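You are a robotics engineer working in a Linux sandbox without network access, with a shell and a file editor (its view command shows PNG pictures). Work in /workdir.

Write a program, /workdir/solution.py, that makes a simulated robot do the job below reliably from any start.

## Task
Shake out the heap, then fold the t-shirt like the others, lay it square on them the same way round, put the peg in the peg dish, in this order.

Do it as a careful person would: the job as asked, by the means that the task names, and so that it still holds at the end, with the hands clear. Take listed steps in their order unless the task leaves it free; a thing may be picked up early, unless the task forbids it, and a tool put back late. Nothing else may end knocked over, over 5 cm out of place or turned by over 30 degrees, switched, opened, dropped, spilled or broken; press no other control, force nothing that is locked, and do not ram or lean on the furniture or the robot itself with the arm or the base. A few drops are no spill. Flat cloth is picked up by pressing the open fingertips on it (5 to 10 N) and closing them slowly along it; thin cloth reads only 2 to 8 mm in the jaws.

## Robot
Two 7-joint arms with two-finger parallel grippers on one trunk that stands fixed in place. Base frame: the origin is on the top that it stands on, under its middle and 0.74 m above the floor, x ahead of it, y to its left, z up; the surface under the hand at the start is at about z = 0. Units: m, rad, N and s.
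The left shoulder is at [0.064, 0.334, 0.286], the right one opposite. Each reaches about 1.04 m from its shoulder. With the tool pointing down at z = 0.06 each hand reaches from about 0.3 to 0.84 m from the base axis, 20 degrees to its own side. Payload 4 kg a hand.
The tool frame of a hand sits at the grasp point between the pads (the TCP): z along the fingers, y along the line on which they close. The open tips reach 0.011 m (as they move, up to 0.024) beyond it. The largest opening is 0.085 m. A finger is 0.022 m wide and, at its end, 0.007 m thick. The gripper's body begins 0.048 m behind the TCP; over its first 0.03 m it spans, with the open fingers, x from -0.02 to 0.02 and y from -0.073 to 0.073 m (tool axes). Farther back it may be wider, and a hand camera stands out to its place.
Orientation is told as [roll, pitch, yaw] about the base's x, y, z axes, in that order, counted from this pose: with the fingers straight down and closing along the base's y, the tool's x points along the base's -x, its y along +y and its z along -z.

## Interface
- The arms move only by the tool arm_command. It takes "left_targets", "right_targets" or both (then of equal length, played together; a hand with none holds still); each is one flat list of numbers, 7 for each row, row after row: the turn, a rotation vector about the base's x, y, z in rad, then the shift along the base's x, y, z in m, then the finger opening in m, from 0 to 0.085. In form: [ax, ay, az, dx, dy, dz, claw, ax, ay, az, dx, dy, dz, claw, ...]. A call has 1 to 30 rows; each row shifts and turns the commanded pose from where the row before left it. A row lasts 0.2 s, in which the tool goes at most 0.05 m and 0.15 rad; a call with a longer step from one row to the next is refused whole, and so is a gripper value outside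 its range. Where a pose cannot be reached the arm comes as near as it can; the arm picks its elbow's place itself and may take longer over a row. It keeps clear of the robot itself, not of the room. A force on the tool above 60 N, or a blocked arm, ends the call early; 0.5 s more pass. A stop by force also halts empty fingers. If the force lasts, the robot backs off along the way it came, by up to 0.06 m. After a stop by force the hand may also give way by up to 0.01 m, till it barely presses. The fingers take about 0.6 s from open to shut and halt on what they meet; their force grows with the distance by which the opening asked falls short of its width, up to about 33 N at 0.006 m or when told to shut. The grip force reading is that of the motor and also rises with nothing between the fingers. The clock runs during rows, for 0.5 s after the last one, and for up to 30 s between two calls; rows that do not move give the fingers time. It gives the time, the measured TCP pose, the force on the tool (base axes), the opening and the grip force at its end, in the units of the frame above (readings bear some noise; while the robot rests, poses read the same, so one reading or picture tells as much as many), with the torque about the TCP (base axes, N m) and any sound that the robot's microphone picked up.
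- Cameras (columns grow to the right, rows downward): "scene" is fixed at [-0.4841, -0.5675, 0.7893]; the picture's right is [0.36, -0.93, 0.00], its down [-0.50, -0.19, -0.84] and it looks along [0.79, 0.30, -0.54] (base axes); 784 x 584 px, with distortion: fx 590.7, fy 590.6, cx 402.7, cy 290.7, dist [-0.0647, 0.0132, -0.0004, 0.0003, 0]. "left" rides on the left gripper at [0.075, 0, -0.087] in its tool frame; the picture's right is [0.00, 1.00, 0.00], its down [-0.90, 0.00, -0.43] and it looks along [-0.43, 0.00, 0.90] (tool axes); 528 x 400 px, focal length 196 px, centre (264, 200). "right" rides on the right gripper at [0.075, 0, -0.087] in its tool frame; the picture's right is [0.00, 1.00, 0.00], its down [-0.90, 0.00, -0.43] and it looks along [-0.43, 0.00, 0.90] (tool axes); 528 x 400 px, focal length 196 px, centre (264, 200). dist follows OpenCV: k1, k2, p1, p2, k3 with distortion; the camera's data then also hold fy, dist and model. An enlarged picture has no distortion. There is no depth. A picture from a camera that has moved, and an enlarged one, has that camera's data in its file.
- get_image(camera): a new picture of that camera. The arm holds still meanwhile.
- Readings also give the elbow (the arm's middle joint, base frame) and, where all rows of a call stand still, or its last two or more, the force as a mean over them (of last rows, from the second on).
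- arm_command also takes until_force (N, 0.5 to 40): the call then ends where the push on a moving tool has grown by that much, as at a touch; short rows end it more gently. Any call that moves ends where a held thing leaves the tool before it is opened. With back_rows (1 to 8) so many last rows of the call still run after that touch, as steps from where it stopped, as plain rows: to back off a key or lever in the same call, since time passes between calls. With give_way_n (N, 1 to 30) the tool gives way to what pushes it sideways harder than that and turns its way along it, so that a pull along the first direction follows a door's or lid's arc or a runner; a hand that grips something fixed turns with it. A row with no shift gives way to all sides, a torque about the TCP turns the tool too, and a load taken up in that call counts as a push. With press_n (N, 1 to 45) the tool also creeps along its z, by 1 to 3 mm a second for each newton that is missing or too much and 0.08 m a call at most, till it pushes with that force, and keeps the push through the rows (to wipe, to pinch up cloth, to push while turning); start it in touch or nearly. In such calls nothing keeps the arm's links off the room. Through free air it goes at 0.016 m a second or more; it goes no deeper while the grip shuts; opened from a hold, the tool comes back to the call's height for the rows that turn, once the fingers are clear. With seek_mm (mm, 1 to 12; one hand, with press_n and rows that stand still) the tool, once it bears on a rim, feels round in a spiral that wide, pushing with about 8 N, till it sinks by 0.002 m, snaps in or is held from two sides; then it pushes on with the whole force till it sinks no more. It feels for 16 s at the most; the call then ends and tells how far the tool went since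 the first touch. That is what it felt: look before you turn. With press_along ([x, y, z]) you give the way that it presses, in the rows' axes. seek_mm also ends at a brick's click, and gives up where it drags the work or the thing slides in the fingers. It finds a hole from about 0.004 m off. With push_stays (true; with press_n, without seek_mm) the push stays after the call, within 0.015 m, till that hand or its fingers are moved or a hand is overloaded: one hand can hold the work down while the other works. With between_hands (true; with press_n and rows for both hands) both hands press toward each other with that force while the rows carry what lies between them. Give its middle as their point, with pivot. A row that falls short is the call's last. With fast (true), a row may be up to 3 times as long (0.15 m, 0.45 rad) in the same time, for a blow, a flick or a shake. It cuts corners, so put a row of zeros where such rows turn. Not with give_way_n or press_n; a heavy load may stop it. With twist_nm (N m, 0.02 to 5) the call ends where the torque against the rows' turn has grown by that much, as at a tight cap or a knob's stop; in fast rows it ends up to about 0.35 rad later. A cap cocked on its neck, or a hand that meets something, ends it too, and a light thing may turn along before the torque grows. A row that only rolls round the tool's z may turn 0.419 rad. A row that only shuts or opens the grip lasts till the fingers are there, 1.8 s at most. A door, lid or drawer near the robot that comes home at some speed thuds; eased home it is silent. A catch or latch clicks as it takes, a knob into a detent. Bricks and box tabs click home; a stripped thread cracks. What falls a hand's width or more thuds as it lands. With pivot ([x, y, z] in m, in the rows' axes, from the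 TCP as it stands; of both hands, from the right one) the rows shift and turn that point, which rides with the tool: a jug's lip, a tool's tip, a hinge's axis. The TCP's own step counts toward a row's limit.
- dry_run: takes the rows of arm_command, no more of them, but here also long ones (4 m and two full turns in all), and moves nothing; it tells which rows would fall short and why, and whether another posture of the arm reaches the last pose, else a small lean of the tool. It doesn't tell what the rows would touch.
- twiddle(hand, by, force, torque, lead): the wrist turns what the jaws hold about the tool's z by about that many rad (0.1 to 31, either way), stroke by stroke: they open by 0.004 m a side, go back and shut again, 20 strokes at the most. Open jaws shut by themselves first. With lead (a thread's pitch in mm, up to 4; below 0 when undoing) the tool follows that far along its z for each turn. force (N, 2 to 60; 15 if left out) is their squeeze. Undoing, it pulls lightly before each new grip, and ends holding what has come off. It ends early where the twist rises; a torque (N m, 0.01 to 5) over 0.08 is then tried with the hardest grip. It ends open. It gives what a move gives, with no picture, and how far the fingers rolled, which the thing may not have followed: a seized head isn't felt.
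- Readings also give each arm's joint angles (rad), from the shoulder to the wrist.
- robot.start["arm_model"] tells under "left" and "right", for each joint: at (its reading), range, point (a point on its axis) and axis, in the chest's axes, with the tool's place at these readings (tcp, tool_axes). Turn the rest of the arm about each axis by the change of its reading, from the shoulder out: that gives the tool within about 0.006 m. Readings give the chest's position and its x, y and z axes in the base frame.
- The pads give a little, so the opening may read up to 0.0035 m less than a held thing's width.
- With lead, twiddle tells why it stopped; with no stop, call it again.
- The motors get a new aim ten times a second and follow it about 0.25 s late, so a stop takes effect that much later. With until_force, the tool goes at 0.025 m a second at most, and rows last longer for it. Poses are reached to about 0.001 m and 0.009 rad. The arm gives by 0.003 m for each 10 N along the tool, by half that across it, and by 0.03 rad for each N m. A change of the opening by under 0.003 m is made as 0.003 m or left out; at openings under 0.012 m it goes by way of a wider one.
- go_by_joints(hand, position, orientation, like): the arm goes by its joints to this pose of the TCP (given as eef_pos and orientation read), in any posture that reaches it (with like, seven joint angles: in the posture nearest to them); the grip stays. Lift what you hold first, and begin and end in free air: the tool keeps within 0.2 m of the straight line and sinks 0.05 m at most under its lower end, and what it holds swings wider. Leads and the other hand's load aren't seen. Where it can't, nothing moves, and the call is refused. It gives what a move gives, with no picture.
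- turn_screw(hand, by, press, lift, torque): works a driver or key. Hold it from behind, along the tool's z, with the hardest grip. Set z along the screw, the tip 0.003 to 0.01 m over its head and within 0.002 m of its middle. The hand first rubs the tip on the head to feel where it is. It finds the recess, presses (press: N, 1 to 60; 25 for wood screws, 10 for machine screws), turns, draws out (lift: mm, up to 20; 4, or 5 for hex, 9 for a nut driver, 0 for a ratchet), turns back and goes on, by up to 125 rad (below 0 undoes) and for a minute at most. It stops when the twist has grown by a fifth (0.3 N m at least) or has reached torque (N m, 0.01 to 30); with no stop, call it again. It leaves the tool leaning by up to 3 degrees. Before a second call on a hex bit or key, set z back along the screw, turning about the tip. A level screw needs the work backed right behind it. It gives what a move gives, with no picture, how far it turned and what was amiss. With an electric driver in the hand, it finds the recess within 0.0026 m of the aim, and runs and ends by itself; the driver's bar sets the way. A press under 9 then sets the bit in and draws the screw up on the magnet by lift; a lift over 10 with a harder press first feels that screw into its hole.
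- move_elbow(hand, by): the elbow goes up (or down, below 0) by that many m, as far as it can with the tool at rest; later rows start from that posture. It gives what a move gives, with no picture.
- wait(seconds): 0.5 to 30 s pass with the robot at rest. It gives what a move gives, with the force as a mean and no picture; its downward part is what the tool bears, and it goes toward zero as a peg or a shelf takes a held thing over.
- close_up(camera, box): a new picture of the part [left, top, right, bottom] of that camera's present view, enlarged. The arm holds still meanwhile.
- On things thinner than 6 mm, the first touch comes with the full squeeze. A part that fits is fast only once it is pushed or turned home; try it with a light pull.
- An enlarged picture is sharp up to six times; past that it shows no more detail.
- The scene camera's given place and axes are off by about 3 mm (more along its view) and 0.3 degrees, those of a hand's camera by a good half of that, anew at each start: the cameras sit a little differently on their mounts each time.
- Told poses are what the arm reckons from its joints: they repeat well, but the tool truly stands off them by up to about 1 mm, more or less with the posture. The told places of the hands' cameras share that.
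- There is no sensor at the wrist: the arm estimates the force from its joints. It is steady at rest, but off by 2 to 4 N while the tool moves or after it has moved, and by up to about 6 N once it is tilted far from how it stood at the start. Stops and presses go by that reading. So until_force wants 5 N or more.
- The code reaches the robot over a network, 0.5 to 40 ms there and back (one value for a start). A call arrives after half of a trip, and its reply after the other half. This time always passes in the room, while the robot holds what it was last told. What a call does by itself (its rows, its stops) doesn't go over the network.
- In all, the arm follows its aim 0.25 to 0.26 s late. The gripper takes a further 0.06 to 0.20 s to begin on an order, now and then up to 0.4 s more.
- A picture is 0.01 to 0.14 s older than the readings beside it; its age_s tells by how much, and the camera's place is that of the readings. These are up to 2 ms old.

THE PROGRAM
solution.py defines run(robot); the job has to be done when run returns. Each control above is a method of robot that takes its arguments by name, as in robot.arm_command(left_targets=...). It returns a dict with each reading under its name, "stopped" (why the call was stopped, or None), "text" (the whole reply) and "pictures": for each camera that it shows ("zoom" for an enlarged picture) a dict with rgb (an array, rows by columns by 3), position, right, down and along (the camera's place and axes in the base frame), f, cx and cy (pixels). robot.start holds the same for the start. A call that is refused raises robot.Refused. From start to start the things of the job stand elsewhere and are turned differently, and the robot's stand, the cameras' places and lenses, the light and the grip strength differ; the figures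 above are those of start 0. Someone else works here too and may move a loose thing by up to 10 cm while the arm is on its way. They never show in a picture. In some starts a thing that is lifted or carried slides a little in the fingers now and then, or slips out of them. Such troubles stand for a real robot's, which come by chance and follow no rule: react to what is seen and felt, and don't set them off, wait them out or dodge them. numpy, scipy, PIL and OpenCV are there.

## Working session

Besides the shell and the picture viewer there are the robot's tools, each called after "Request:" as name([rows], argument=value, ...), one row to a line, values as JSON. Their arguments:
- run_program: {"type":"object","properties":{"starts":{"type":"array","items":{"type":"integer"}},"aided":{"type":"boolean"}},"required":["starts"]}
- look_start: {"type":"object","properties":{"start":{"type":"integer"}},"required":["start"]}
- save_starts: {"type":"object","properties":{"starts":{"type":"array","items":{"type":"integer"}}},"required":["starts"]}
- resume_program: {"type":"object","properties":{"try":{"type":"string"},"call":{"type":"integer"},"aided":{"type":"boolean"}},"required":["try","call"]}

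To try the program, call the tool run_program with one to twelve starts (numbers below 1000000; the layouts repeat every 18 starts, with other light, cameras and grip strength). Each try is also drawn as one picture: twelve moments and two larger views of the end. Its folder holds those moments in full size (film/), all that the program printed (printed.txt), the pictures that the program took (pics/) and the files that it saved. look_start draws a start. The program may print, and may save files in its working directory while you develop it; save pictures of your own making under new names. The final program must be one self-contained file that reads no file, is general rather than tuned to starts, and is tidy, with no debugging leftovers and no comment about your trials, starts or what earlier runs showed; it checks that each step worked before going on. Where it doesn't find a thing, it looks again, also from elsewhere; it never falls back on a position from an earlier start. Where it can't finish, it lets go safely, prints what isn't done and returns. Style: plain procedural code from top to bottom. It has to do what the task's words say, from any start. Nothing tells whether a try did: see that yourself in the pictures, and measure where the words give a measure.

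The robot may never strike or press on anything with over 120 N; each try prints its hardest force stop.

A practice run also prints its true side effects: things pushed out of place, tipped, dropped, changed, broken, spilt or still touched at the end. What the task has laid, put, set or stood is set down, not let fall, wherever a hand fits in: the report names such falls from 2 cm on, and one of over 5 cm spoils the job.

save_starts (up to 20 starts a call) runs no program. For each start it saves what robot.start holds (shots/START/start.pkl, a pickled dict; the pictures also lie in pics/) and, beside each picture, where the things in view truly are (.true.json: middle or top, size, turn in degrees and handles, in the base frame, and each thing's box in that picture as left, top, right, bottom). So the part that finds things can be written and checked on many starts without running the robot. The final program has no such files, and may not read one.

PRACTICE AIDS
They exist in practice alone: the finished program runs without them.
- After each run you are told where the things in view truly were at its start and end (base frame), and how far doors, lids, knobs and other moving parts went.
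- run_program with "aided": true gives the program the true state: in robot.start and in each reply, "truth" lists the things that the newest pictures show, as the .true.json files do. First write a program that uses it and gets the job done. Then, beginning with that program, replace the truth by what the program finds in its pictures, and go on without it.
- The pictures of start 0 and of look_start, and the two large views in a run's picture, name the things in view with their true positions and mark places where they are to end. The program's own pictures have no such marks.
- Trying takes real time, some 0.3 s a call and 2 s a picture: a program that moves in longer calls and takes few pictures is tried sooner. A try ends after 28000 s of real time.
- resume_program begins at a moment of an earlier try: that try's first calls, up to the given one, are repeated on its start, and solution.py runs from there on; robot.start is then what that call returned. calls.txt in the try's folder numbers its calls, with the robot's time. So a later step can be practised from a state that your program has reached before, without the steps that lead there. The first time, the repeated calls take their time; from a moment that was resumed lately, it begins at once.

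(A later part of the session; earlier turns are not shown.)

```bash
cd /workdir && cat src/a_motion* src/d_fold*
```

```text
import cv2
import numpy as np
from scipy.ndimage import gaussian_filter1d, maximum_filter1d
from scipy.optimize import least_squares
from scipy.spatial.transform import Rotation

HANDS = ('left', 'right')
OTHER = {'left': 'right', 'right': 'left'}
SHOULDER = {'left': np.array([0.06, 0.33, 0.286]), 'right': np.array([0.06, -0.33, 0.286])}
LINKS = (0, 0, 0.4208, 0, 0.3143, 0, 0.3095)
JOINT_LIMITS = np.array([3.05, 2.2, 3.05, 2.53, 3.05, 2.04, 3.05])
ARM_RADII = np.array([0.06, 0.065, 0.07, 0.07, 0.07, 0.06] + [0.047] * 7 + [0.03, 0.02, 0.02, 0.012])
POSTS = np.concatenate([np.linspace([0, 0, 0.03], [-0.19, 0, 0.95], 10)]
                       + [np.linspace(top * [1, 1, 0.1], top, 4) for top in SHOULDER.values()])
OPEN = 0.085

# How firmly a waypoint keeps its lean along and across the jaws' travel, and its yaw.
LOOSE, STEADY, PINCH, AIMED, FIXED = (0.1, 0.1, 0.15), (0.5, 0.25, 2), (8, 0.4, 8), (3, 3, 3), (30, 30, 30)

state = {}


class Setback(Exception):
    """A step did not work out; the job goes on from a fresh look."""


# ---------------------------------------------------------------- arms
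# A pose is [x, y, z, lean x, lean y, yaw, opening]: the hand is yawed, then its tip is leaned toward (lean x, lean y).

def unit(vector):
    return np.asarray(vector, float) / np.linalg.norm(vector)


def across(vector):
    return np.array([-vector[1], vector[0]])


def heading(vector):
    return np.arctan2(vector[1], vector[0])


def turn_of(poses):
    poses = np.reshape(poses, (-1, 7))
    lean = np.c_[poses[:, 4], -poses[:, 3], 0 * poses[:, 3]]
    return Rotation.from_rotvec(lean) * Rotation.from_rotvec(poses[:, 5:6] * [0, 0, 1])


def take_reading(reply):
    state['reply'] = reply
    for hand in HANDS:
        turn = Rotation.from_euler('xyz', reply[hand + '_orientation'])
        tip = turn.apply([0, 0, -1])
        lean = tip[:2] / np.sinc(np.arccos(np.clip(-tip[2], -1, 1)) / np.pi)
        yaw = (Rotation.from_rotvec([lean[1], -lean[0], 0]).inv() * turn).as_rotvec()[2]
        yaw += 2 * np.pi * np.round((state[hand][5] - yaw) / (2 * np.pi))
        state[hand] = np.r_[reply[hand + '_eef_pos'], lean, yaw, state[hand][6]]


def arm_frames(hand, joints):
    """Joint points, joint axes, tool point and tool axes for a batch of joint angles."""
    side = 1 if hand == 'left' else -1
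    x, y, z = np.eye(3)[:, None] + np.zeros((len(joints), 3))
    point = SHOULDER[hand] + 0 * x
    signs = np.array([-side, 1, side, 1, side, 1, side])
    cos, sin = np.cos(joints * signs).T[..., None], np.sin(joints * signs).T[..., None]
    points, axes = [], []
    for i in range(7):
        points.append(point)
        if i % 2:
            axes.append(y)
            x, z = cos[i] * x - sin[i] * z, cos[i] * z + sin[i] * x
        else:
            axes.append(signs[i] * z)
            x, y = cos[i] * x + sin[i] * y, cos[i] * y - sin[i] * x
            point = point + LINKS[i] * z
    return np.stack(points, 1), np.stack(axes, 1), point, np.stack([-x, -y, z], 2)


def arm_spheres(hand, joints, opening):
    points, _, tcp, tool = arm_frames(hand, joints)
    shoulder, elbow, wrist = points[:, 1], points[:, 3], points[:, 5]
    spheres = [shoulder + (elbow - shoulder) * k for k in (0.3, 0.48, 0.6, 0.72, 0.85, 1)]
    spheres += [elbow + (wrist - elbow) * k for k in (0.25, 0.5, 0.75, 1)]
    spheres += [tcp + tool @ np.array(k) for k in ([0, 0, -0.24], [0, 0, -0.17], [0, 0, -0.1], [0.08, 0, -0.1])]
    spheres += [tcp - 0.055 * tool[..., 2] + k * (0.025 + 0.35 * opening[:, None]) * tool[..., 1] for k in (-1, 1)]
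    return np.stack(spheres + [tcp], 1)


def follow(hand, paths):
    """Joint angles with which the arm follows each of a batch of pose paths, moving its joints least."""
    goals = turn_of(paths).as_matrix().reshape(paths.shape[:2] + (3, 3)) * [-1, 1, -1]
    joints = np.tile(state['reply'][hand + '_joint angles'], (len(paths), 1))
    offset = arm_frames(hand, joints[:1])[2] - state[hand][:3]
    course = []
    for k in list(range(paths.shape[1])) + [-1]:
        points, axes, tcp, tool = arm_frames(hand, joints)
        spin = goals[:, k] @ tool.transpose(0, 2, 1)
        spin = spin[:, [2, 0, 1], [1, 2, 0]] - spin[:, [1, 2, 0], [2, 0, 1]]
        error = np.concatenate([paths[:, k, :3] + offset - tcp, 0.15 * spin], 1)
        jacobian = np.concatenate([np.cross(axes, tcp[:, None] - points), 0.3 * axes], 2)
        normal = jacobian.transpose(0, 2, 1) @ jacobian + 3e-4 * np.eye(6)
        joints = joints + (jacobian @ np.linalg.solve(normal, error[..., None]))[..., 0]
        course.append(joints)
    return np.stack(course[:-2] + course[-1:], 1)


def room_clearance(spheres):
    """Gap between each sphere of an arm and the shelf, the neighbouring bench, the walls and the table."""
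    wall, edge = state['corner']
    gaps = [wall + np.interp(spheres[..., 2], [0.05, 0.4], [0.012, -0.02]) - spheres[..., 0],
            spheres[..., 1] - edge + 1.36, spheres[..., 2] + 0.03]
    for low, high in (([wall - 0.365, edge - 0.255, 0.36], [2, 2, 0.38]), ([wall - 0.35, edge - 0.24, 0.38], [2, 2, 0.47]),
                      ([wall - 0.15, edge - 0.24, 0.27], [2, 2, 0.36]), ([wall - 0.5, edge + 0.02, 0], [2, 2, 0.2])):
        outside = np.maximum(low - spheres, spheres - high)
        gaps.append(np.linalg.norm(np.maximum(outside, 0), axis=-1) + np.minimum(outside.max(-1), 0))
    return np.min(gaps, 0) - ARM_RADII


def nearest(spheres, others):
    squares = np.square(others).sum(-1)[:, None] - 2 * spheres @ others.transpose(0, 2, 1)
    return np.sqrt(squares.min(-1) + np.square(spheres).sum(-1) + 1e-9)


def wrists_of(hand, poses):
    """Where the wrist stands from its shoulder."""
    return poses[..., :3] + LINKS[6] * turn_of(poses).apply([0, 0, 1]).reshape(poses.shape[:-1] + (3,)) - SHOULDER[hand]


def strain(hand, paths, others):
    """Residuals that grow where paths come near limits, singular postures, the room or the other arm."""
    joints = follow(hand, paths)
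    count, steps = joints.shape[:2]
    spheres = arm_spheres(hand, joints.reshape(-1, 7), paths[..., 6].ravel()).reshape(count, steps, -1, 3)
    wrist = wrists_of(hand, paths)
    span = np.linalg.norm(wrist, axis=-1)
    arm_gap = nearest(spheres, others) - ARM_RADII
    post_gap = (nearest(spheres, POSTS[None]) - ARM_RADII)[..., 4:]
    excess = [40 * (span - 0.715), 40 * (0.27 - span), 4 * (np.abs(joints) - JOINT_LIMITS + 0.15),
              1.0 * (0.45 - joints[..., 5]), 3 * (0.18 - np.linalg.norm(wrist[..., :2], axis=-1)),
              2 * (np.linalg.norm(paths[..., 3:5], axis=-1) - 1.6), 30 * (0.035 - room_clearance(spheres)),
              30 * (0.09 - arm_gap), 30 * (0.095 - post_gap)]
    motion = np.diff(joints, axis=1, prepend=np.tile(state['reply'][hand + '_joint angles'], (count, 1, 1)))
    outward = wrist[:, -1, :2] / np.linalg.norm(wrist[:, -1, :2], axis=1, keepdims=True)
    elbow = spheres[:, -1, 5, :2] - SHOULDER[hand][:2]
    posture = [2.5 * (outward[:, 0] * elbow[:, 1] - outward[:, 1] * elbow[:, 0] - state['elbow'][hand])]
    parts = [np.maximum(part, 0) for part in excess] + [0.8 * motion] + posture
    return np.concatenate([part.reshape(count, -1) for part in parts], 1), spheres


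def plan(hand, knots, firmness, samples, others):
    """Choose lean and yaw at the knots, as near the wanted ones as the arm and the room allow."""
    places = np.concatenate([k + np.arange(1, n + 1) / n for k, n in enumerate(samples)])
    blend = np.maximum(1 - np.abs(places[:, None] - np.arange(len(knots))), 0)
    cos, sin = np.cos(knots[1:, 5]), np.sin(knots[1:, 5])

    def changed(changes):
        trial = np.tile(knots, (len(changes), 1, 1))
        trial[:, 1:, 3:6] += changes.reshape(len(changes), -1, 3)
        return trial

    def residuals(changes):
        x, y, yaw = changes.reshape(len(changes), -1, 3).transpose(2, 0, 1)
        wanted = np.stack([cos * y - sin * x, cos * x + sin * y, yaw], -1) * firmness
        return np.c_[strain(hand, blend @ changed(changes), others)[0], wanted.reshape(len(changes), -1)]

    def slopes(change):
        values = residuals(change + np.r_[np.zeros((1, len(change))), 0.01 * np.eye(len(change))])
        return (values[1:] - values[0]).T / 0.01

    share = np.where(firmness[:, 1] < 1, np.clip(0.35 + 1.3 * (knots[1:, 2] - 0.3), 0.35, 1), 0)
    leans = [(0, 0, 0)] + [(r * np.cos(a), r * np.sin(a), 0) for r in (0.7, 1.3) for a in np.arange(10) * np.pi / 5]
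    outward = (knots[1:, :3] - SHOULDER[hand]) * [1, 1, 0]
    reaching = np.arange(0, 1.5, 0.05)[:, None, None] * outward / np.linalg.norm(outward, axis=1, keepdims=True)
    spans = np.linalg.norm(wrists_of(hand, changed(reaching)[:, 1:]), axis=-1)
    reaching = reaching[np.argmin(np.maximum(spans, 0.7), axis=0), np.arange(len(outward))]
    guesses = np.array([(np.outer(share, lean) + reaching).ravel() for lean in leans])
    guess = guesses[np.argmin(np.square(residuals(guesses)).sum(1))]
    best = least_squares(lambda change: residuals(change[None])[0], guess, slopes, max_nfev=14, ftol=0.01).x
    knots = changed(best[None])[0]
    return knots, strain(hand, (blend @ knots)[None], others)[1][0]


def to(point=None, z=None, yaw=None, lean=(0, 0), grip=None, firm=LOOSE):
    """A waypoint; what is left out stays as it was at the waypoint before."""
    pose = np.full(7, np.nan)
    if point is not None:
        pose[:len(point)] = point
    for index, value in ((2, z), (slice(3, 5), lean), (5, yaw), (6, grip)):
        if value is not None:
            pose[index] = value
    return pose, firm


def lean_shift(poses):
    """How far leaning hands have to stand off for their shut fingertips to be where those of upright hands would be."""
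    return np.pad(turn_of(poses).apply([0, 0, 0.024]) - [0, 0, 0.024], ((0, 0), (0, 4)))


def route(left=None, right=None, speed=0.5, by_tips=False):
    """Poses, one for each row, that lead the hands, or else their fingertips, through their waypoints together."""
    wishes = {hand: points for hand, points in (('right', right), ('left', left)) if points}
    knots = {}
    for hand, points in wishes.items():
        knots[hand] = [state[hand] - by_tips * lean_shift(state[hand])[0]]
        for pose, _ in points:
            knots[hand].append(np.where(np.isnan(pose), knots[hand][-1], pose))
        knots[hand] = np.array(knots[hand])

    def longest(columns):
        return np.max([np.linalg.norm(np.diff(k[:, columns], axis=0), axis=1) for k in knots.values()], 0)

    samples = np.ceil(np.maximum(longest(slice(0, 3)) / 0.06, longest(slice(5, 6)) / 0.3) + 1.01).astype(int)
    bodies = {hand: arm_spheres(hand, np.array([state['reply'][hand + '_joint angles']]), state[hand][6:])
              for hand in HANDS}
    order = list(wishes)
    if len(order) == 2:
        bodies['left'] = bodies['left'] * 0 + SHOULDER['left']
        order.append('right')
    wanted = dict(knots)
    for step, hand in enumerate(order):
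        if step == 2 and (nearest(bodies['left'], bodies['right']) - ARM_RADII).min() > 0.085:
            break
        firmness = np.array([firm for _, firm in wishes[hand]], float)
        knots[hand], bodies[hand] = plan(hand, wanted[hand], firmness, samples, bodies[OTHER[hand]])
    for hand in wishes:
        if room_clearance(bodies[hand]).min() < min(0.003, room_clearance(bodies[hand][0]).min() - 0.003):
            raise Setback(f'the {hand} arm has no clear way')
    gaps = np.linalg.norm(bodies['left'][:, :, None] - bodies['right'][:, None], axis=-1) - ARM_RADII - ARM_RADII[:, None]
    if gaps.min() < min(0.005, gaps[0].min() - 0.003):
        raise Setback('the arms would meet')
    counts = np.maximum(longest(slice(0, 3)) / (0.2 * np.array(speed)), longest(slice(3, 6)) / np.interp(speed, [0.7, 1], [0.3, 0.41]))
    counts = np.maximum(np.ceil(counts - 0.05), 1).astype(int)
    paths = {hand: np.concatenate([np.linspace(k[i], k[i + 1], n + 1)[1:] for i, n in enumerate(counts)])
             for hand, k in knots.items()}
    return {hand: path + by_tips * lean_shift(path) for hand, path in paths.items()}


def extend(paths, shifts, grips=None):
    """Append rows that shift all the hands alike and may change their opening."""
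    longer = {}
    for hand, path in paths.items():
        rows = np.tile(path[-1], (len(shifts), 1))
        rows[:, :3] += np.cumsum(shifts, axis=0)
        if grips is not None:
            rows[:, 6] = grips
        longer[hand] = np.r_[path, rows]
    return longer


def staying(*hands):
    return {hand: state[hand][None] for hand in hands}


def play(paths):
    """Run the poses on the robot; a call that ends early is a setback."""
    length = len(next(iter(paths.values())))
    for first in range(0, length, 30):
        targets, goals = {}, {}
        for hand, path in paths.items():
            poses = np.r_[[path[first - 1] if first else state[hand]], path[first:first + 30]]
            turns = (turn_of(poses[1:]) * turn_of(poses[:-1]).inv()).as_rotvec()
            targets[hand + '_targets'] = np.c_[turns, np.diff(poses[:, :3], axis=0), poses[1:, 6]].ravel().tolist()
            goals[hand] = poses[-1]
        reply = state['robot'].arm_command(fast=True, **targets)
        state.update(goals)
        take_reading(reply)
        if reply['stopped']:
            raise Setback(reply['stopped'])
        if any(np.linalg.norm(state[hand][:3] - goal[:3]) > 0.025 for hand, goal in goals.items()):
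            raise Setback('a hand fell short')


def move(left=None, right=None, speed=0.5):
    play(route(left, right, speed))


def take_posture(hand, waypoint, like):
    """Go to a waypoint by the joints, so that the elbow ends on a chosen side."""
    pose = waypoint[0]
    state[hand][5] = pose[5]
    angles = turn_of(pose)[0].as_euler('xyz').tolist()
    take_reading(state['robot'].go_by_joints(hand=hand, position=pose[:3].tolist(), orientation=angles, like=like))


def holds(hand):
    return state[hand][6] == 0 and state['reply'][hand + '_grip_width'] > 0.0007


def check_holds(*hands):
    for hand in hands:
        if not holds(hand):
            raise Setback(f'the {hand} hand has no cloth')


def jaw_yaw(hand, point, direction, wanted=None):
    """The yaw that makes the jaws travel along a direction and keeps the wrist far from its stops."""
    if wanted is None:
        wanted = heading(np.asarray(point)[:2] - SHOULDER[hand][:2]) + np.pi - 0.5 * (hand == 'left')
    yaw = heading(direction) + np.pi / 2
    return yaw + np.pi * np.round((wanted - yaw) / np.pi)


# ---------------------------------------------------------------- folding and stacking

FOLD_SPAN, TAPER = 0.63, 0.032
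GRIP_DOWN, SCOOP = 0.085, 0.06
CARRY_YAW = {'left': 0, 'right': np.pi}


def sweep_off(reach=0.04, **ways):
    """Open the jaws a little and sweep the pinched tufts flat with the trailing fingertips before leaving them."""
    shifts = {}
    for hand, way in ways.items():
        rise = 0.017 + 0.015 * min(state[hand][3:5] @ way, 0)
        shifts[hand] = np.c_[np.outer([0.01, reach, reach], way), [np.interp(reach, [0.04, 0.06], [0.003, rise / 2]), rise, 0.05]]
    paths = route(speed=[0.018, 0.085, 0.17], **{
        hand: [to(state[hand][:3] + shift, lean=None, firm=(2, 1, 4)) for shift in shifts[hand]] for hand in ways})
    for path in paths.values():
        path[:, 6] = 0.03
    play(paths)


def fold_sides(shoulder, hem):
    """Hang the shirt from one fold line and lay it down in a zigzag, so that both sides go under it.

    The band is made a little narrower at the hem, so that the hem stays hidden after the last fold."""
    state['layings'] = 1
    pinch_pair(shoulder, hem, 0.05)
    width, depth = 2 * FOLDED_HALF, FOLDED_HALF + SLEEVE_REACH
    far, y = min(state['corner'][0] - 0.085, 0.6), shelf_edge() - 0.025
    start = far - (depth - width)
    stations = [(start - 0.08, y - 0.025, 0.35), (start - 0.04, y - 0.01, depth + 0.08)]
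    play(shaken(carry(FOLD_SPAN, stations, 0.35), 0))
    check_holds(*HANDS)
    stations = [(start - 0.03, y - 0.01, depth + 0.05), (start + 0.065, y - 0.005, depth - 0.045),
                (far - 0.02, y, width + 0.04), (far - 0.02, y, width + 0.01)]
    play(carry(FOLD_SPAN, stations, 0.25, lower=0.02 + TAPER))
    stations = [(far - 0.15, y, 0.19), (far - 0.23, y + 0.01, 0.09), (far - width + 0.005, y + 0.02, 0.032)]
    play(carry(FOLD_SPAN, stations, 0.25, ahead=TAPER, lower=0.012))
    check_holds(*HANDS)
    sweep_off(left=[-1, 0], right=[-1, 0])


def fold_in_half(axis, length, border):
    """Lift the band by the line of its last fold and carry that over the hem, which rolls the lower half under."""
    line = length / 2 + 0.016
    sides = dict(zip(HANDS, edges_at(axis, border, line) + [INSET, -INSET]))
    pinch({hand: (on_table(axis, [line, sides[hand]]), heading(axis[1]) + 1.5 * np.pi) for hand in HANDS}, 0.05)
    stations = [(0.26, 0.14), (0.05, 0.205), (0.05, 0.206), (0.26, 0.22), (0.43, 0.175), (0.56, 0.085), (0.64, 0.04)]
    move(speed=0.3, **{hand: [to(on_table(axis, [down, sides[hand]]), z=z, firm=(0.6, 1, 4)) for down, z in stations]
                       for hand in HANDS})
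    check_holds(*HANDS)
    sweep_off(left=axis[1], right=axis[1])


def abreast(stations, speed, leans, firm=(1, 1, 2)):
    """Poses that take the line between the hands through stations: its middle and the way that it faces."""
    return route(speed=speed, by_tips=True, **{
        hand: [to([x - side * np.sin(angle), y + side * np.cos(angle), z],
                  yaw=angle + CARRY_YAW[hand], lean=lean, firm=firm) for x, y, z, angle in stations]
        for hand, side, lean in zip(HANDS, (state['span'] / 2, -state['span'] / 2), leans)})


def lift_folded(axis, border):
    """Take the folded shirt by its shoulders and the hem under them, and turn it to face the robot.

    The outer fingertips start beside the shirt and scoop up all its layers; the ridges keep the collar from drooping."""
    facing, inward = heading(-axis[1]), {'left': across(axis[1]), 'right': -across(axis[1])}
    edges = edges_at(axis, border, GRIP_DOWN)
    spots = {hand: (on_table(axis, [GRIP_DOWN, edge]) + (SCOOP / 2 - 0.003) * inward[hand], facing + CARRY_YAW[hand])
             for hand, edge in zip(HANDS, edges)}
    state['elbow']['right'] = -0.2
    take_posture('right', to(spots['right'][0] - [0.06, 0.03], z=0.28, yaw=spots['right'][1]), [-0.6, 1.1, -1.5, 1.5, 1.1, 1.3, 0.2])
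    pinch(spots, SCOOP, 0.0, {'left': 0.14 * inward['left'] + 0.3 * axis[1], 'right': 0.14 * inward['right']}, inward)
    state['span'] = np.linalg.norm(state['left'][:2] - state['right'][:2])
    x, y = on_table(axis, [GRIP_DOWN, edges.mean()])
    stations = [(x, y - 0.04, 0.16, facing), (x - 0.01, y - 0.12, 0.3, 1.2), (0.42, y - 0.2, 0.38, 0.6)]
    play(abreast(stations, 0.3, [(0.3, -0.2), (0, 0.05)]))
    check_holds(*HANDS)


def lay_on_pile(pile, front):
    """Swing the hanging shirt back over the pile, let it down there and draw it forward to its place."""
    facing = heading(-pile[1])
    rear = min(pile[0][0] - np.interp(on_table(pile, [0.2, 0])[1], [-0.655, -0.57], [0.02, 0.14]), 0.225)

    def stations(places):
        return [(*on_table(pile, [down, 0]), z, facing) for down, z in places]

    leans = [(-0.3, -0.9), (0, -0.1)]
    play(abreast([(0.36, pile[0][1] + 0.14, 0.38, 0)] + stations([(rear - 0.18, 0.38), (rear, 0.4)]), 0.3, leans))
    check_holds(*HANDS)
    swing = [(0.21, 0.375), (0.21, 0.375), (0, 0.405), (0.003, 0.31), (0.01, 0.18), (0.06, 0.13)]
    leans = [state[hand][3:5] for hand in HANDS]
    play(abreast(stations([(rear - ahead, z) for ahead, z in swing]), [0.6, 1, 0.6, 1, 1, 1], leans, (0.5, 1, 2)))
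    play(abreast(stations([(front + GRIP_DOWN, PILE_TOP + 0.042)]), 0.15, [(-0.2, -0.4), (0, 0)]))
    sweep_off(0.06, left=-across(pile[1]), right=0.45 * across(pile[1]))


def drag_on_pile(point, shift):
    """Pinch the edge of the shirt that lies on the pile and draw the shirt along by it."""
    way = unit(shift)
    pinch({'right': (point, jaw_yaw('right', point, way, 2.2))}, 0.05, PILE_TOP + 0.002)
    move(right=[to(z=state['right'][2] + 0.008, lean=None, firm=PINCH), to(point + shift, lean=None, firm=(2, 1, 4))], speed=0.1)
    sweep_off(right=way)
```

```bash
cd /workdir && cat src/f_job*
```

```text
# ---------------------------------------------------------------- the job

FLAW, PEG_GRIP = 0.035, 0.028


def look():
    """A picture of the shirt on the table and the shirt's patch in its plan."""
    picture = overview()
    cloth = points_of(shirt_mask(picture))
    if len(cloth) < 1000:
        take_off_pile()
        raise Setback('the shirt was not on the table')
    picture = enlarge('right', picture, cloth)
    return picture, shirt_mask(picture)


def open_diagonal(picture, mask, border, collar, corner):
    """Open a shirt that lies folded from shoulder to hem, as a book is opened: by the flap on top."""
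    cloth = points_of(mask)
    far_end = end_of(cloth, unit([1, 1]))
    flap = find_flap(picture, mask, border[corner], far_end)
    near = cloth[np.linalg.norm(cloth - border[corner], axis=1) < 0.06]
    tip = end_of(near, unit(collar[1] - across(collar[1])), 0.035)
    if flap is None:
        return lay_open(along_shoulder(border, collar, -1, 0.175), tip, 0.595, 0.085)
    if on_shirt(collar, flap)[1] > -0.25:
        return lay_open(along_shoulder(border, collar, -1, 0.093), tip, FOLD_SPAN)
    hem = bare_hem(border, collar, corner, flap)
    if hem is None:
        return hang_again('left', along_shoulder(border, collar, -1, 0.16))
    log('SEE flap span', np.linalg.norm(far_end - hem))
    return lay_open(far_end, hem, np.linalg.norm(far_end - hem) + 0.005, 0.04)


def advance():
    """Look at the shirt and do the next thing that it needs. Once it is folded, returns its axis, border, length and logo."""
    picture, mask = look()
    border, cloth = outline_of(mask), points_of(mask)
    by_corner = state.pop('by_corner', False)
    collar = (find_collar(border) or find_half_collar(border, state['layings'] > 0)) if state['setbacks'] < 3 else None
    log('SEE area', round(len(cloth) * CELL ** 2, 3), 'collar', collar)
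    if collar and collar[1][1] < -0.35:
        logo = find_logo(picture, 0.022, mask)
        axis, length, flaw = folded_shape(border, collar)
        log('SEE logo', logo is not None and on_shirt(axis, logo), 'shape', axis, length, flaw)
        if flaw < 0.08:
            log('SEE band', [edges_at(axis, border, a * length) for a in (0.12, 0.3, 0.5, 0.7, 0.88)], on_shirt(axis, collar[0]))
        if logo is not None and flaw < FLAW and abs(length - FOLDED_LENGTH) < FLAW:
            return axis, border, length, on_shirt(axis, logo)
        if logo is not None and flaw < FLAW and abs(length - SHIRT_LENGTH) < FLAW:
            return fold_in_half(axis, length, border)
        corner = find_hem_corner(border, collar)
        if corner is not None and collar[1][0] > 0.4 and border[corner, 0] > cloth[:, 0].max() - 0.12:
            return open_diagonal(picture, mask, border, collar, corner)
        if corner is not None:
            folded_under = on_shirt(collar, border)[:, 1].min() > -0.2
            shoulder = along_shoulder(border, collar, -1, 0.06 if folded_under else SHOULDER_LINE)
            hem = None if folded_under else square_hem(border, collar, corner)
            log('SEE corner', on_shirt(collar, border[corner]), 'shoulder', shoulder, 'hem', hem, 'neck', shows_neckline(picture, collar))
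            if hem is not None and (logo is not None or shows_neckline(picture, collar)):
                return fold_sides(shoulder, hem)
            if state['layings'] < 5:
                return lay_open(shoulder, inside(border, corner + (15 if folded_under else 40)) if hem is None else hem, FOLD_SPAN)
    if collar and len(cloth) * CELL ** 2 > 0.17:
        return hang_again('left', min((along_shoulder(border, collar, side, 0.16) for side in (1, -1)), key=lambda spot: spot[0]))
    corners = [spot for spot in loose_corners(border, cloth) if not on_tray(*spot, 0.05)]
    if len(cloth) * CELL ** 2 < 0.06 or not corners:
        take_heap()
        return draw_out('right', 0.58)
    spot = corners[state['setbacks'] % len(corners)]
    cuffs = [other for other in corners if other[0] < cloth[:, 0].max() - 0.07 and np.linalg.norm(other - spot) > 0.3]
    if by_corner and cuffs:
        return hang_again('left', max(cuffs, key=lambda other: np.linalg.norm(other - spot)))
    hang_again('left' if spot[1] > work_middle() + 0.2 else 'right', spot)
    state['by_corner'] = True


def put_down():
    """Lay whatever the hands still hold on the table and open them."""
    holding = [hand for hand in HANDS if holds(hand) and state[hand][2] > 0.11]
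    try:
        if len(holding) == 2 and state['left'][1] > state['right'][1] + 0.4:
            span = np.linalg.norm(state['left'][:2] - state['right'][:2])
            y = work_middle() + min(span / 2, 0.28)
            play(carry(span, [(0.3, y, 0.45), (0.5, y, 0.05)], 0.35))
        elif holding:
            hand, free = holding[-1], OTHER[holding[-1]]
            points = [to(z=0.45, lean=None), to([0.33, work_middle()], z=0.55), to([0.48, work_middle()], z=0.04, firm=STEADY)]
            if len(holding) == 2:
                let_go(free)
            move(**{hand: points, free: [rising(free), parked(free), parked(free)]})
    finally:
        let_go(*(hand for hand in HANDS if state[hand][6] < 0.03))


def view_tray(ahead=0.0):
    """Look down on the tray, or on what stands ahead of it, with the right hand's camera."""
    wall, edge = state['corner']
    view = to([wall - 0.62 + ahead, edge - 1.08, 0.42], yaw=np.pi, lean=(0.1, 0), grip=OPEN, firm=AIMED)
    move(left=[rising('left'), parked('left')], right=[rising('right'), view], speed=0.7)
    return photograph('right')


def square_on_pile(pile, pile_length, length, logo):
    """Draw the shirt to its place if it has landed a little off; tells whether it lies square on the pile."""
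    front = (pile_length - length) / 2
    for attempt in range(3):
        picture = view_tray()
        mask = stack_mask(picture, PILE_TOP + 0.01)
        seen = find_logo(picture, PILE_TOP + 0.022, mask)
        enlarge('right', picture, points_of(mask))
        if seen is None:
            return False
        off = on_shirt(pile, seen) - logo - [front, 0]
        down, sideways = on_shirt(pile, outline_of(mask)).T
        beyond = max(np.abs(sideways).max() - PILE_HALF, down.max() - pile_length, -down.min())
        log('SEE placed', off, 'extent', np.array([down.min(), down.max() - pile_length, sideways.min(), sideways.max()]))
        if np.abs(off).max() < 0.02:
            return beyond < 0.025
        if np.abs(off).max() > 0.08:
            return False
        if abs(off[0]) > abs(off[1]):
            spot = off + [front + (length - 0.015 if off[0] < 0 else 0.04), 0]
        else:
            spot = off + [pile_length / 2, (0.02 - FOLDED_HALF) * np.sign(off[1])]
        log('SEE drag', spot, -off)
        drag_on_pile(on_table(pile, spot), on_table(pile, -off) - pile[0])
    return False


def take_off_pile():
    """Bring a shirt that lies badly on the pile back to the table."""
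    cloth = points_of(stack_mask(view_tray(), PILE_TOP))
    if len(cloth) < 1000:
        raise Setback('the pile is not in sight')
    pinch({'right': (cloth.mean(0), 2.2)}, 0.07, PILE_TOP)
    move(right=[to(z=0.3), to(cloth.mean(0) + [0.1, 0], z=0.65)], speed=0.3)
    put_down()


def stack_shirt():
    """One step toward the folded shirt on the pile; tells whether it is there."""
    holding = [hand for hand in HANDS if holds(hand)]
    if state['setbacks'] == 1 and len(holding) == 1 and state[holding[0]][2] > 0.45:
        let_go(OTHER[holding[0]])
        draw_out(holding[0], 0.78)
    put_down()
    if not advance():
        return False
    pile, pile_length = find_pile(view_tray())
    log('PILE', pile, pile_length)
    folded = advance()
    if not folded:
        return False
    lift_folded(*folded[:2])
    lay_on_pile(pile, (pile_length - folded[2]) / 2)
    if square_on_pile(pile, pile_length, *folded[2:]):
        return True
    log('NOT SQUARE')
    take_off_pile()


def put_peg_away():
    """Take the peg across its width and set it down along the middle of the dish; tells whether it lies there."""
    put_down()
    peg, dish = find_peg_and_dish(view_tray(0.26))
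    if peg is None or dish is None:
        raise Setback('the peg or its dish is not in sight')
    if lies_in(peg, dish):
        return True
    yaw = jaw_yaw('right', peg[0], across(peg[1]))
    for attempt in range(4):
        move(right=[to(peg[0], z=0.12, yaw=yaw, grip=0.05, firm=AIMED)])
        aimed, (peg, _) = peg[0], find_peg_and_dish(photograph('right'))
        if peg is None:
            raise Setback('the peg is not in sight')
        yaw = jaw_yaw('right', peg[0], across(peg[1]), yaw)
        if np.linalg.norm(peg[0] - aimed) < 0.02:
            break
    paths = route(right=[to(peg[0], z=0.07, yaw=yaw, firm=FIXED), to(z=PEG_GRIP, firm=FIXED)], speed=[0.3, 0.15])
    play(extend(paths, np.zeros((5, 3)), [0.05, 0.02, 0, 0, 0]))
    yaw = jaw_yaw('right', dish[0], across(dish[1]))
    move(right=[to(z=0.12, firm=AIMED), to(dish[0], yaw=yaw, firm=AIMED)], speed=0.3)
    log('SEE peg', peg, 'dish', dish, state['reply']['right_grip_width'])
    if state['reply']['right_grip_width'] < 0.007:
        raise Setback('the peg is not in the jaws')
    dish = find_peg_and_dish(photograph('right'))[1] or dish
    paths = route(right=[to(dish[0], z=0.07, firm=FIXED), to(z=PEG_GRIP + 0.005, firm=FIXED)], speed=[0.3, 0.1])
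    play(extend(paths, np.outer([0, 0, 0, 0, 0.03, 0.05], [0, 0, 1]), [0, 0.03, 0.03, 0.03, 0.03, 0.03]))


def survey():
    """Find the corner of the room, from which the shelf and the walls are reckoned, and the pile on its tray."""
    corner = find_room_corner(state['robot'].start['pictures']['left'])
    yaw = np.pi / 2 + 0.4 * (state['setbacks'] % 3)
    move(left=[to([0.36, 0.0, 0.36], yaw=yaw, firm=AIMED)], right=[to([0.36, -0.5, 0.36], yaw=2.2, firm=STEADY)], speed=0.7)
    if corner is None:
        corner = find_room_corner(photograph('left'))
    if corner is None:
        raise Setback('the corner of the room is not in sight')
    state['corner'] = corner
    return find_pile(view_tray(0.08 * (state['setbacks'] % 3)))


def keep_at(step, tries):
    """Repeat a step till it reports success."""
    state['setbacks'] = 0
    for attempt in range(tries):
        try:
            if step():
                return True
            state['setbacks'] = 0
        except (Setback, state['robot'].Refused) as trouble:
            print('SETBACK', trouble)
            state['setbacks'] += 1
    return False


def begin(robot):
    state.update(robot=robot, corner=np.array([0.63, 0.42]), elbow={'left': -0.06, 'right': 0}, layings=0)
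    for hand in HANDS:
        state[hand] = np.array([0, 0, 0, 0, 0, 1.0, OPEN])
    take_reading(robot.start)
    return keep_at(survey, 4)
```

Request:
resume_program(try="030_start90", call=42, aided=true)

```text
start 90: the program ran to its end; ended at 180 s after 35 calls; force stops 0; side effects: none; picture: runs/033_start90/film.png
truly, at the start (base frame, m): blue work t-shirt middle [0.169, -0.135, 0.041], its own corners (two of the hem, then the upper outer ends) [[0.074, -0.147, 0.009], [0.177, -0.113, 0.001], [0.082, -0.242, 0.008], [0.095, -0.071, 0.001]], the middle of its top edge [0.275, -0.169, 0.004], 12% lying open; peg middle [0.498, -0.551, 0.009], turned 123.0 degrees; peg dish top [0.485, -0.714, 0.004], turned -112.0 degrees; laundry tote middle [0.517, 0.355, 0.423], turned -95.0 degrees; peg dish middle [0.485, -0.714, 0.015], turned -112.0 degrees; folded work t-shirt middle [0.164, -0.662, 0.033], turned -92.0 degrees
truly, at the end (base frame, m): blue work t-shirt middle [0.143, -0.671, 0.06], its own corners (two of the hem, then the upper outer ends) [[0.263, -0.562, 0.045], [0.28, -0.734, 0.051], [0.165, -0.645, 0.057], [0.137, -0.677, 0.065]], the middle of its top edge [0.321, -0.674, 0.045], 28% lying open; peg dish top [0.485, -0.714, 0.004], turned -112.0 degrees; folded work t-shirt middle [0.164, -0.662, 0.033], turned -92.0 degrees; folded work t-shirt middle [0.178, -0.662, 0.013], turned -93.0 degrees; shirt tray middle [0.169, -0.661, 0.013], turned -92.0 degrees; laundry tote middle [0.517, 0.355, 0.423], turned -95.0 degrees
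```

```bash
cd /workdir && cat dev/r.sh && bash dev/r.sh 1 3 600
```

```text
# summary of the newest run: log lines + sheet of snaps and pictures
R=$(ls -d /workdir/runs/* | tail -1); echo $R; grep -A12 EXC $R/log.txt | tail -4; grep -E "^(SHAPE|PLACED|SETB|SEE)|T \{" $R/log.txt | uniq | sed "s/'//g; s/array//g" | cut -c1-230
python - <<P
import sys; sys.path.insert(0,'/workdir/dev'); from util import *
fs=sorted(glob.glob('$R/q*.jpg')+glob.glob('$R/p*z.pkl')+glob.glob('$R/p*_transfer_*.pkl')+glob.glob('$R/p*_main_*.pkl'),key=lambda f:os.path.basename(f)[1:4])
ims=[np.array(Image.open(f))[150:584,210:784] if f.endswith('jpg') else load(f)['rgb'] for f in fs]
sheet(ims[${1:-0}:],${2:-4},'/workdir/v/a.png',${3:-420},[os.path.basename(f)[:-4] for f in fs][${1:-0}:])
P
/workdir/runs/033_start90
     T {centre: [0.461, -0.089, 0.006], top_z: 0.032, own_corners: [[0.31, -0.437, 0.002], [0.559, -0.433, 0.008], [0.439, 0.098, 0.011], [0.267, 0.019, 0.001]], lies_open: 0.7, neck: [0.503, 0.21, 0.002]}
SEE area 0.244 collar (([0.499, 0.228]), ([ 0.123, -0.992]))
SEE logo False shape (([0.426, 0.219]), ([ 0.069, -0.998])) 0.6706059395345706 0.08698064094976038
SEE corner [ 0.622 -0.302] shoulder [0.359 0.169] hem [ 0.378 -0.426] neck True
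     T {centre: [0.461, -0.098, 0.008], top_z: 0.03, own_corners: [[0.373, -0.459, 0.005], [0.493, -0.441, 0.002], [0.418, 0.063, 0.001], [0.516, 0.074, 0.015]], lies_open: 0.51, neck: [0.452, 0.204, 0.002]}
SEE area 0.177 collar (([0.448, 0.22 ]), ([ 0.117, -0.993]))
SEE logo [0.195 0.07 ] shape (([0.458, 0.221]), ([ 0.006, -1.   ])) 0.6790906315252139 0.025630502662662008
SEE band [([-0.144,  0.136]), ([-0.139,  0.144]), ([-0.134,  0.13 ]), ([-0.131,  0.127]), ([-0.12 ,  0.122])] [ 0.001 -0.009]
     T {centre: [0.462, -0.28, 0.015], top_z: 0.043, own_corners: [[0.347, -0.152, 0.01], [0.508, -0.136, 0.008], [0.419, -0.229, 0.012], [0.511, -0.224, 0.023]], lies_open: 0.28, neck: [0.446, -0.109, 0.002]}
SEE area 0.098 collar (([ 0.439, -0.096]), ([ 0.098, -0.995]))
SEE logo [0.199 0.071] shape (([ 0.444, -0.095]), ([ 0.09 , -0.996])) 0.3544679599757737 0.004879012845696945
SEE band [([-0.142,  0.14 ]), ([-0.143,  0.142]), ([-0.144,  0.146]), ([-0.144,  0.144]), ([-0.143,  0.141])] [ 0.    -0.005]
     T {centre: [0.143, -0.669, 0.061], top_z: 0.101, own_corners: [[0.263, -0.563, 0.044], [0.282, -0.731, 0.05], [0.165, -0.645, 0.057], [0.138, -0.676, 0.065]], lies_open: 0.26, neck: [0.319, -0.667, 0.045]}
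     T {centre: [0.143, -0.671, 0.06], top_z: 0.088, own_corners: [[0.263, -0.562, 0.045], [0.28, -0.734, 0.051], [0.165, -0.645, 0.057], [0.137, -0.677, 0.065]], lies_open: 0.28, neck: [0.321, -0.674, 0.045]}
PLACED [ 0.002  0.355 -0.144  0.156] [0.196 0.075]
     T {centre: [0.143, -0.671, 0.06], top_z: 0.088, own_corners: [[0.263, -0.562, 0.045], [0.28, -0.734, 0.051], [0.165, -0.645, 0.057], [0.137, -0.677, 0.065]], lies_open: 0.28, neck: [0.321, -0.674, 0.045]}
```

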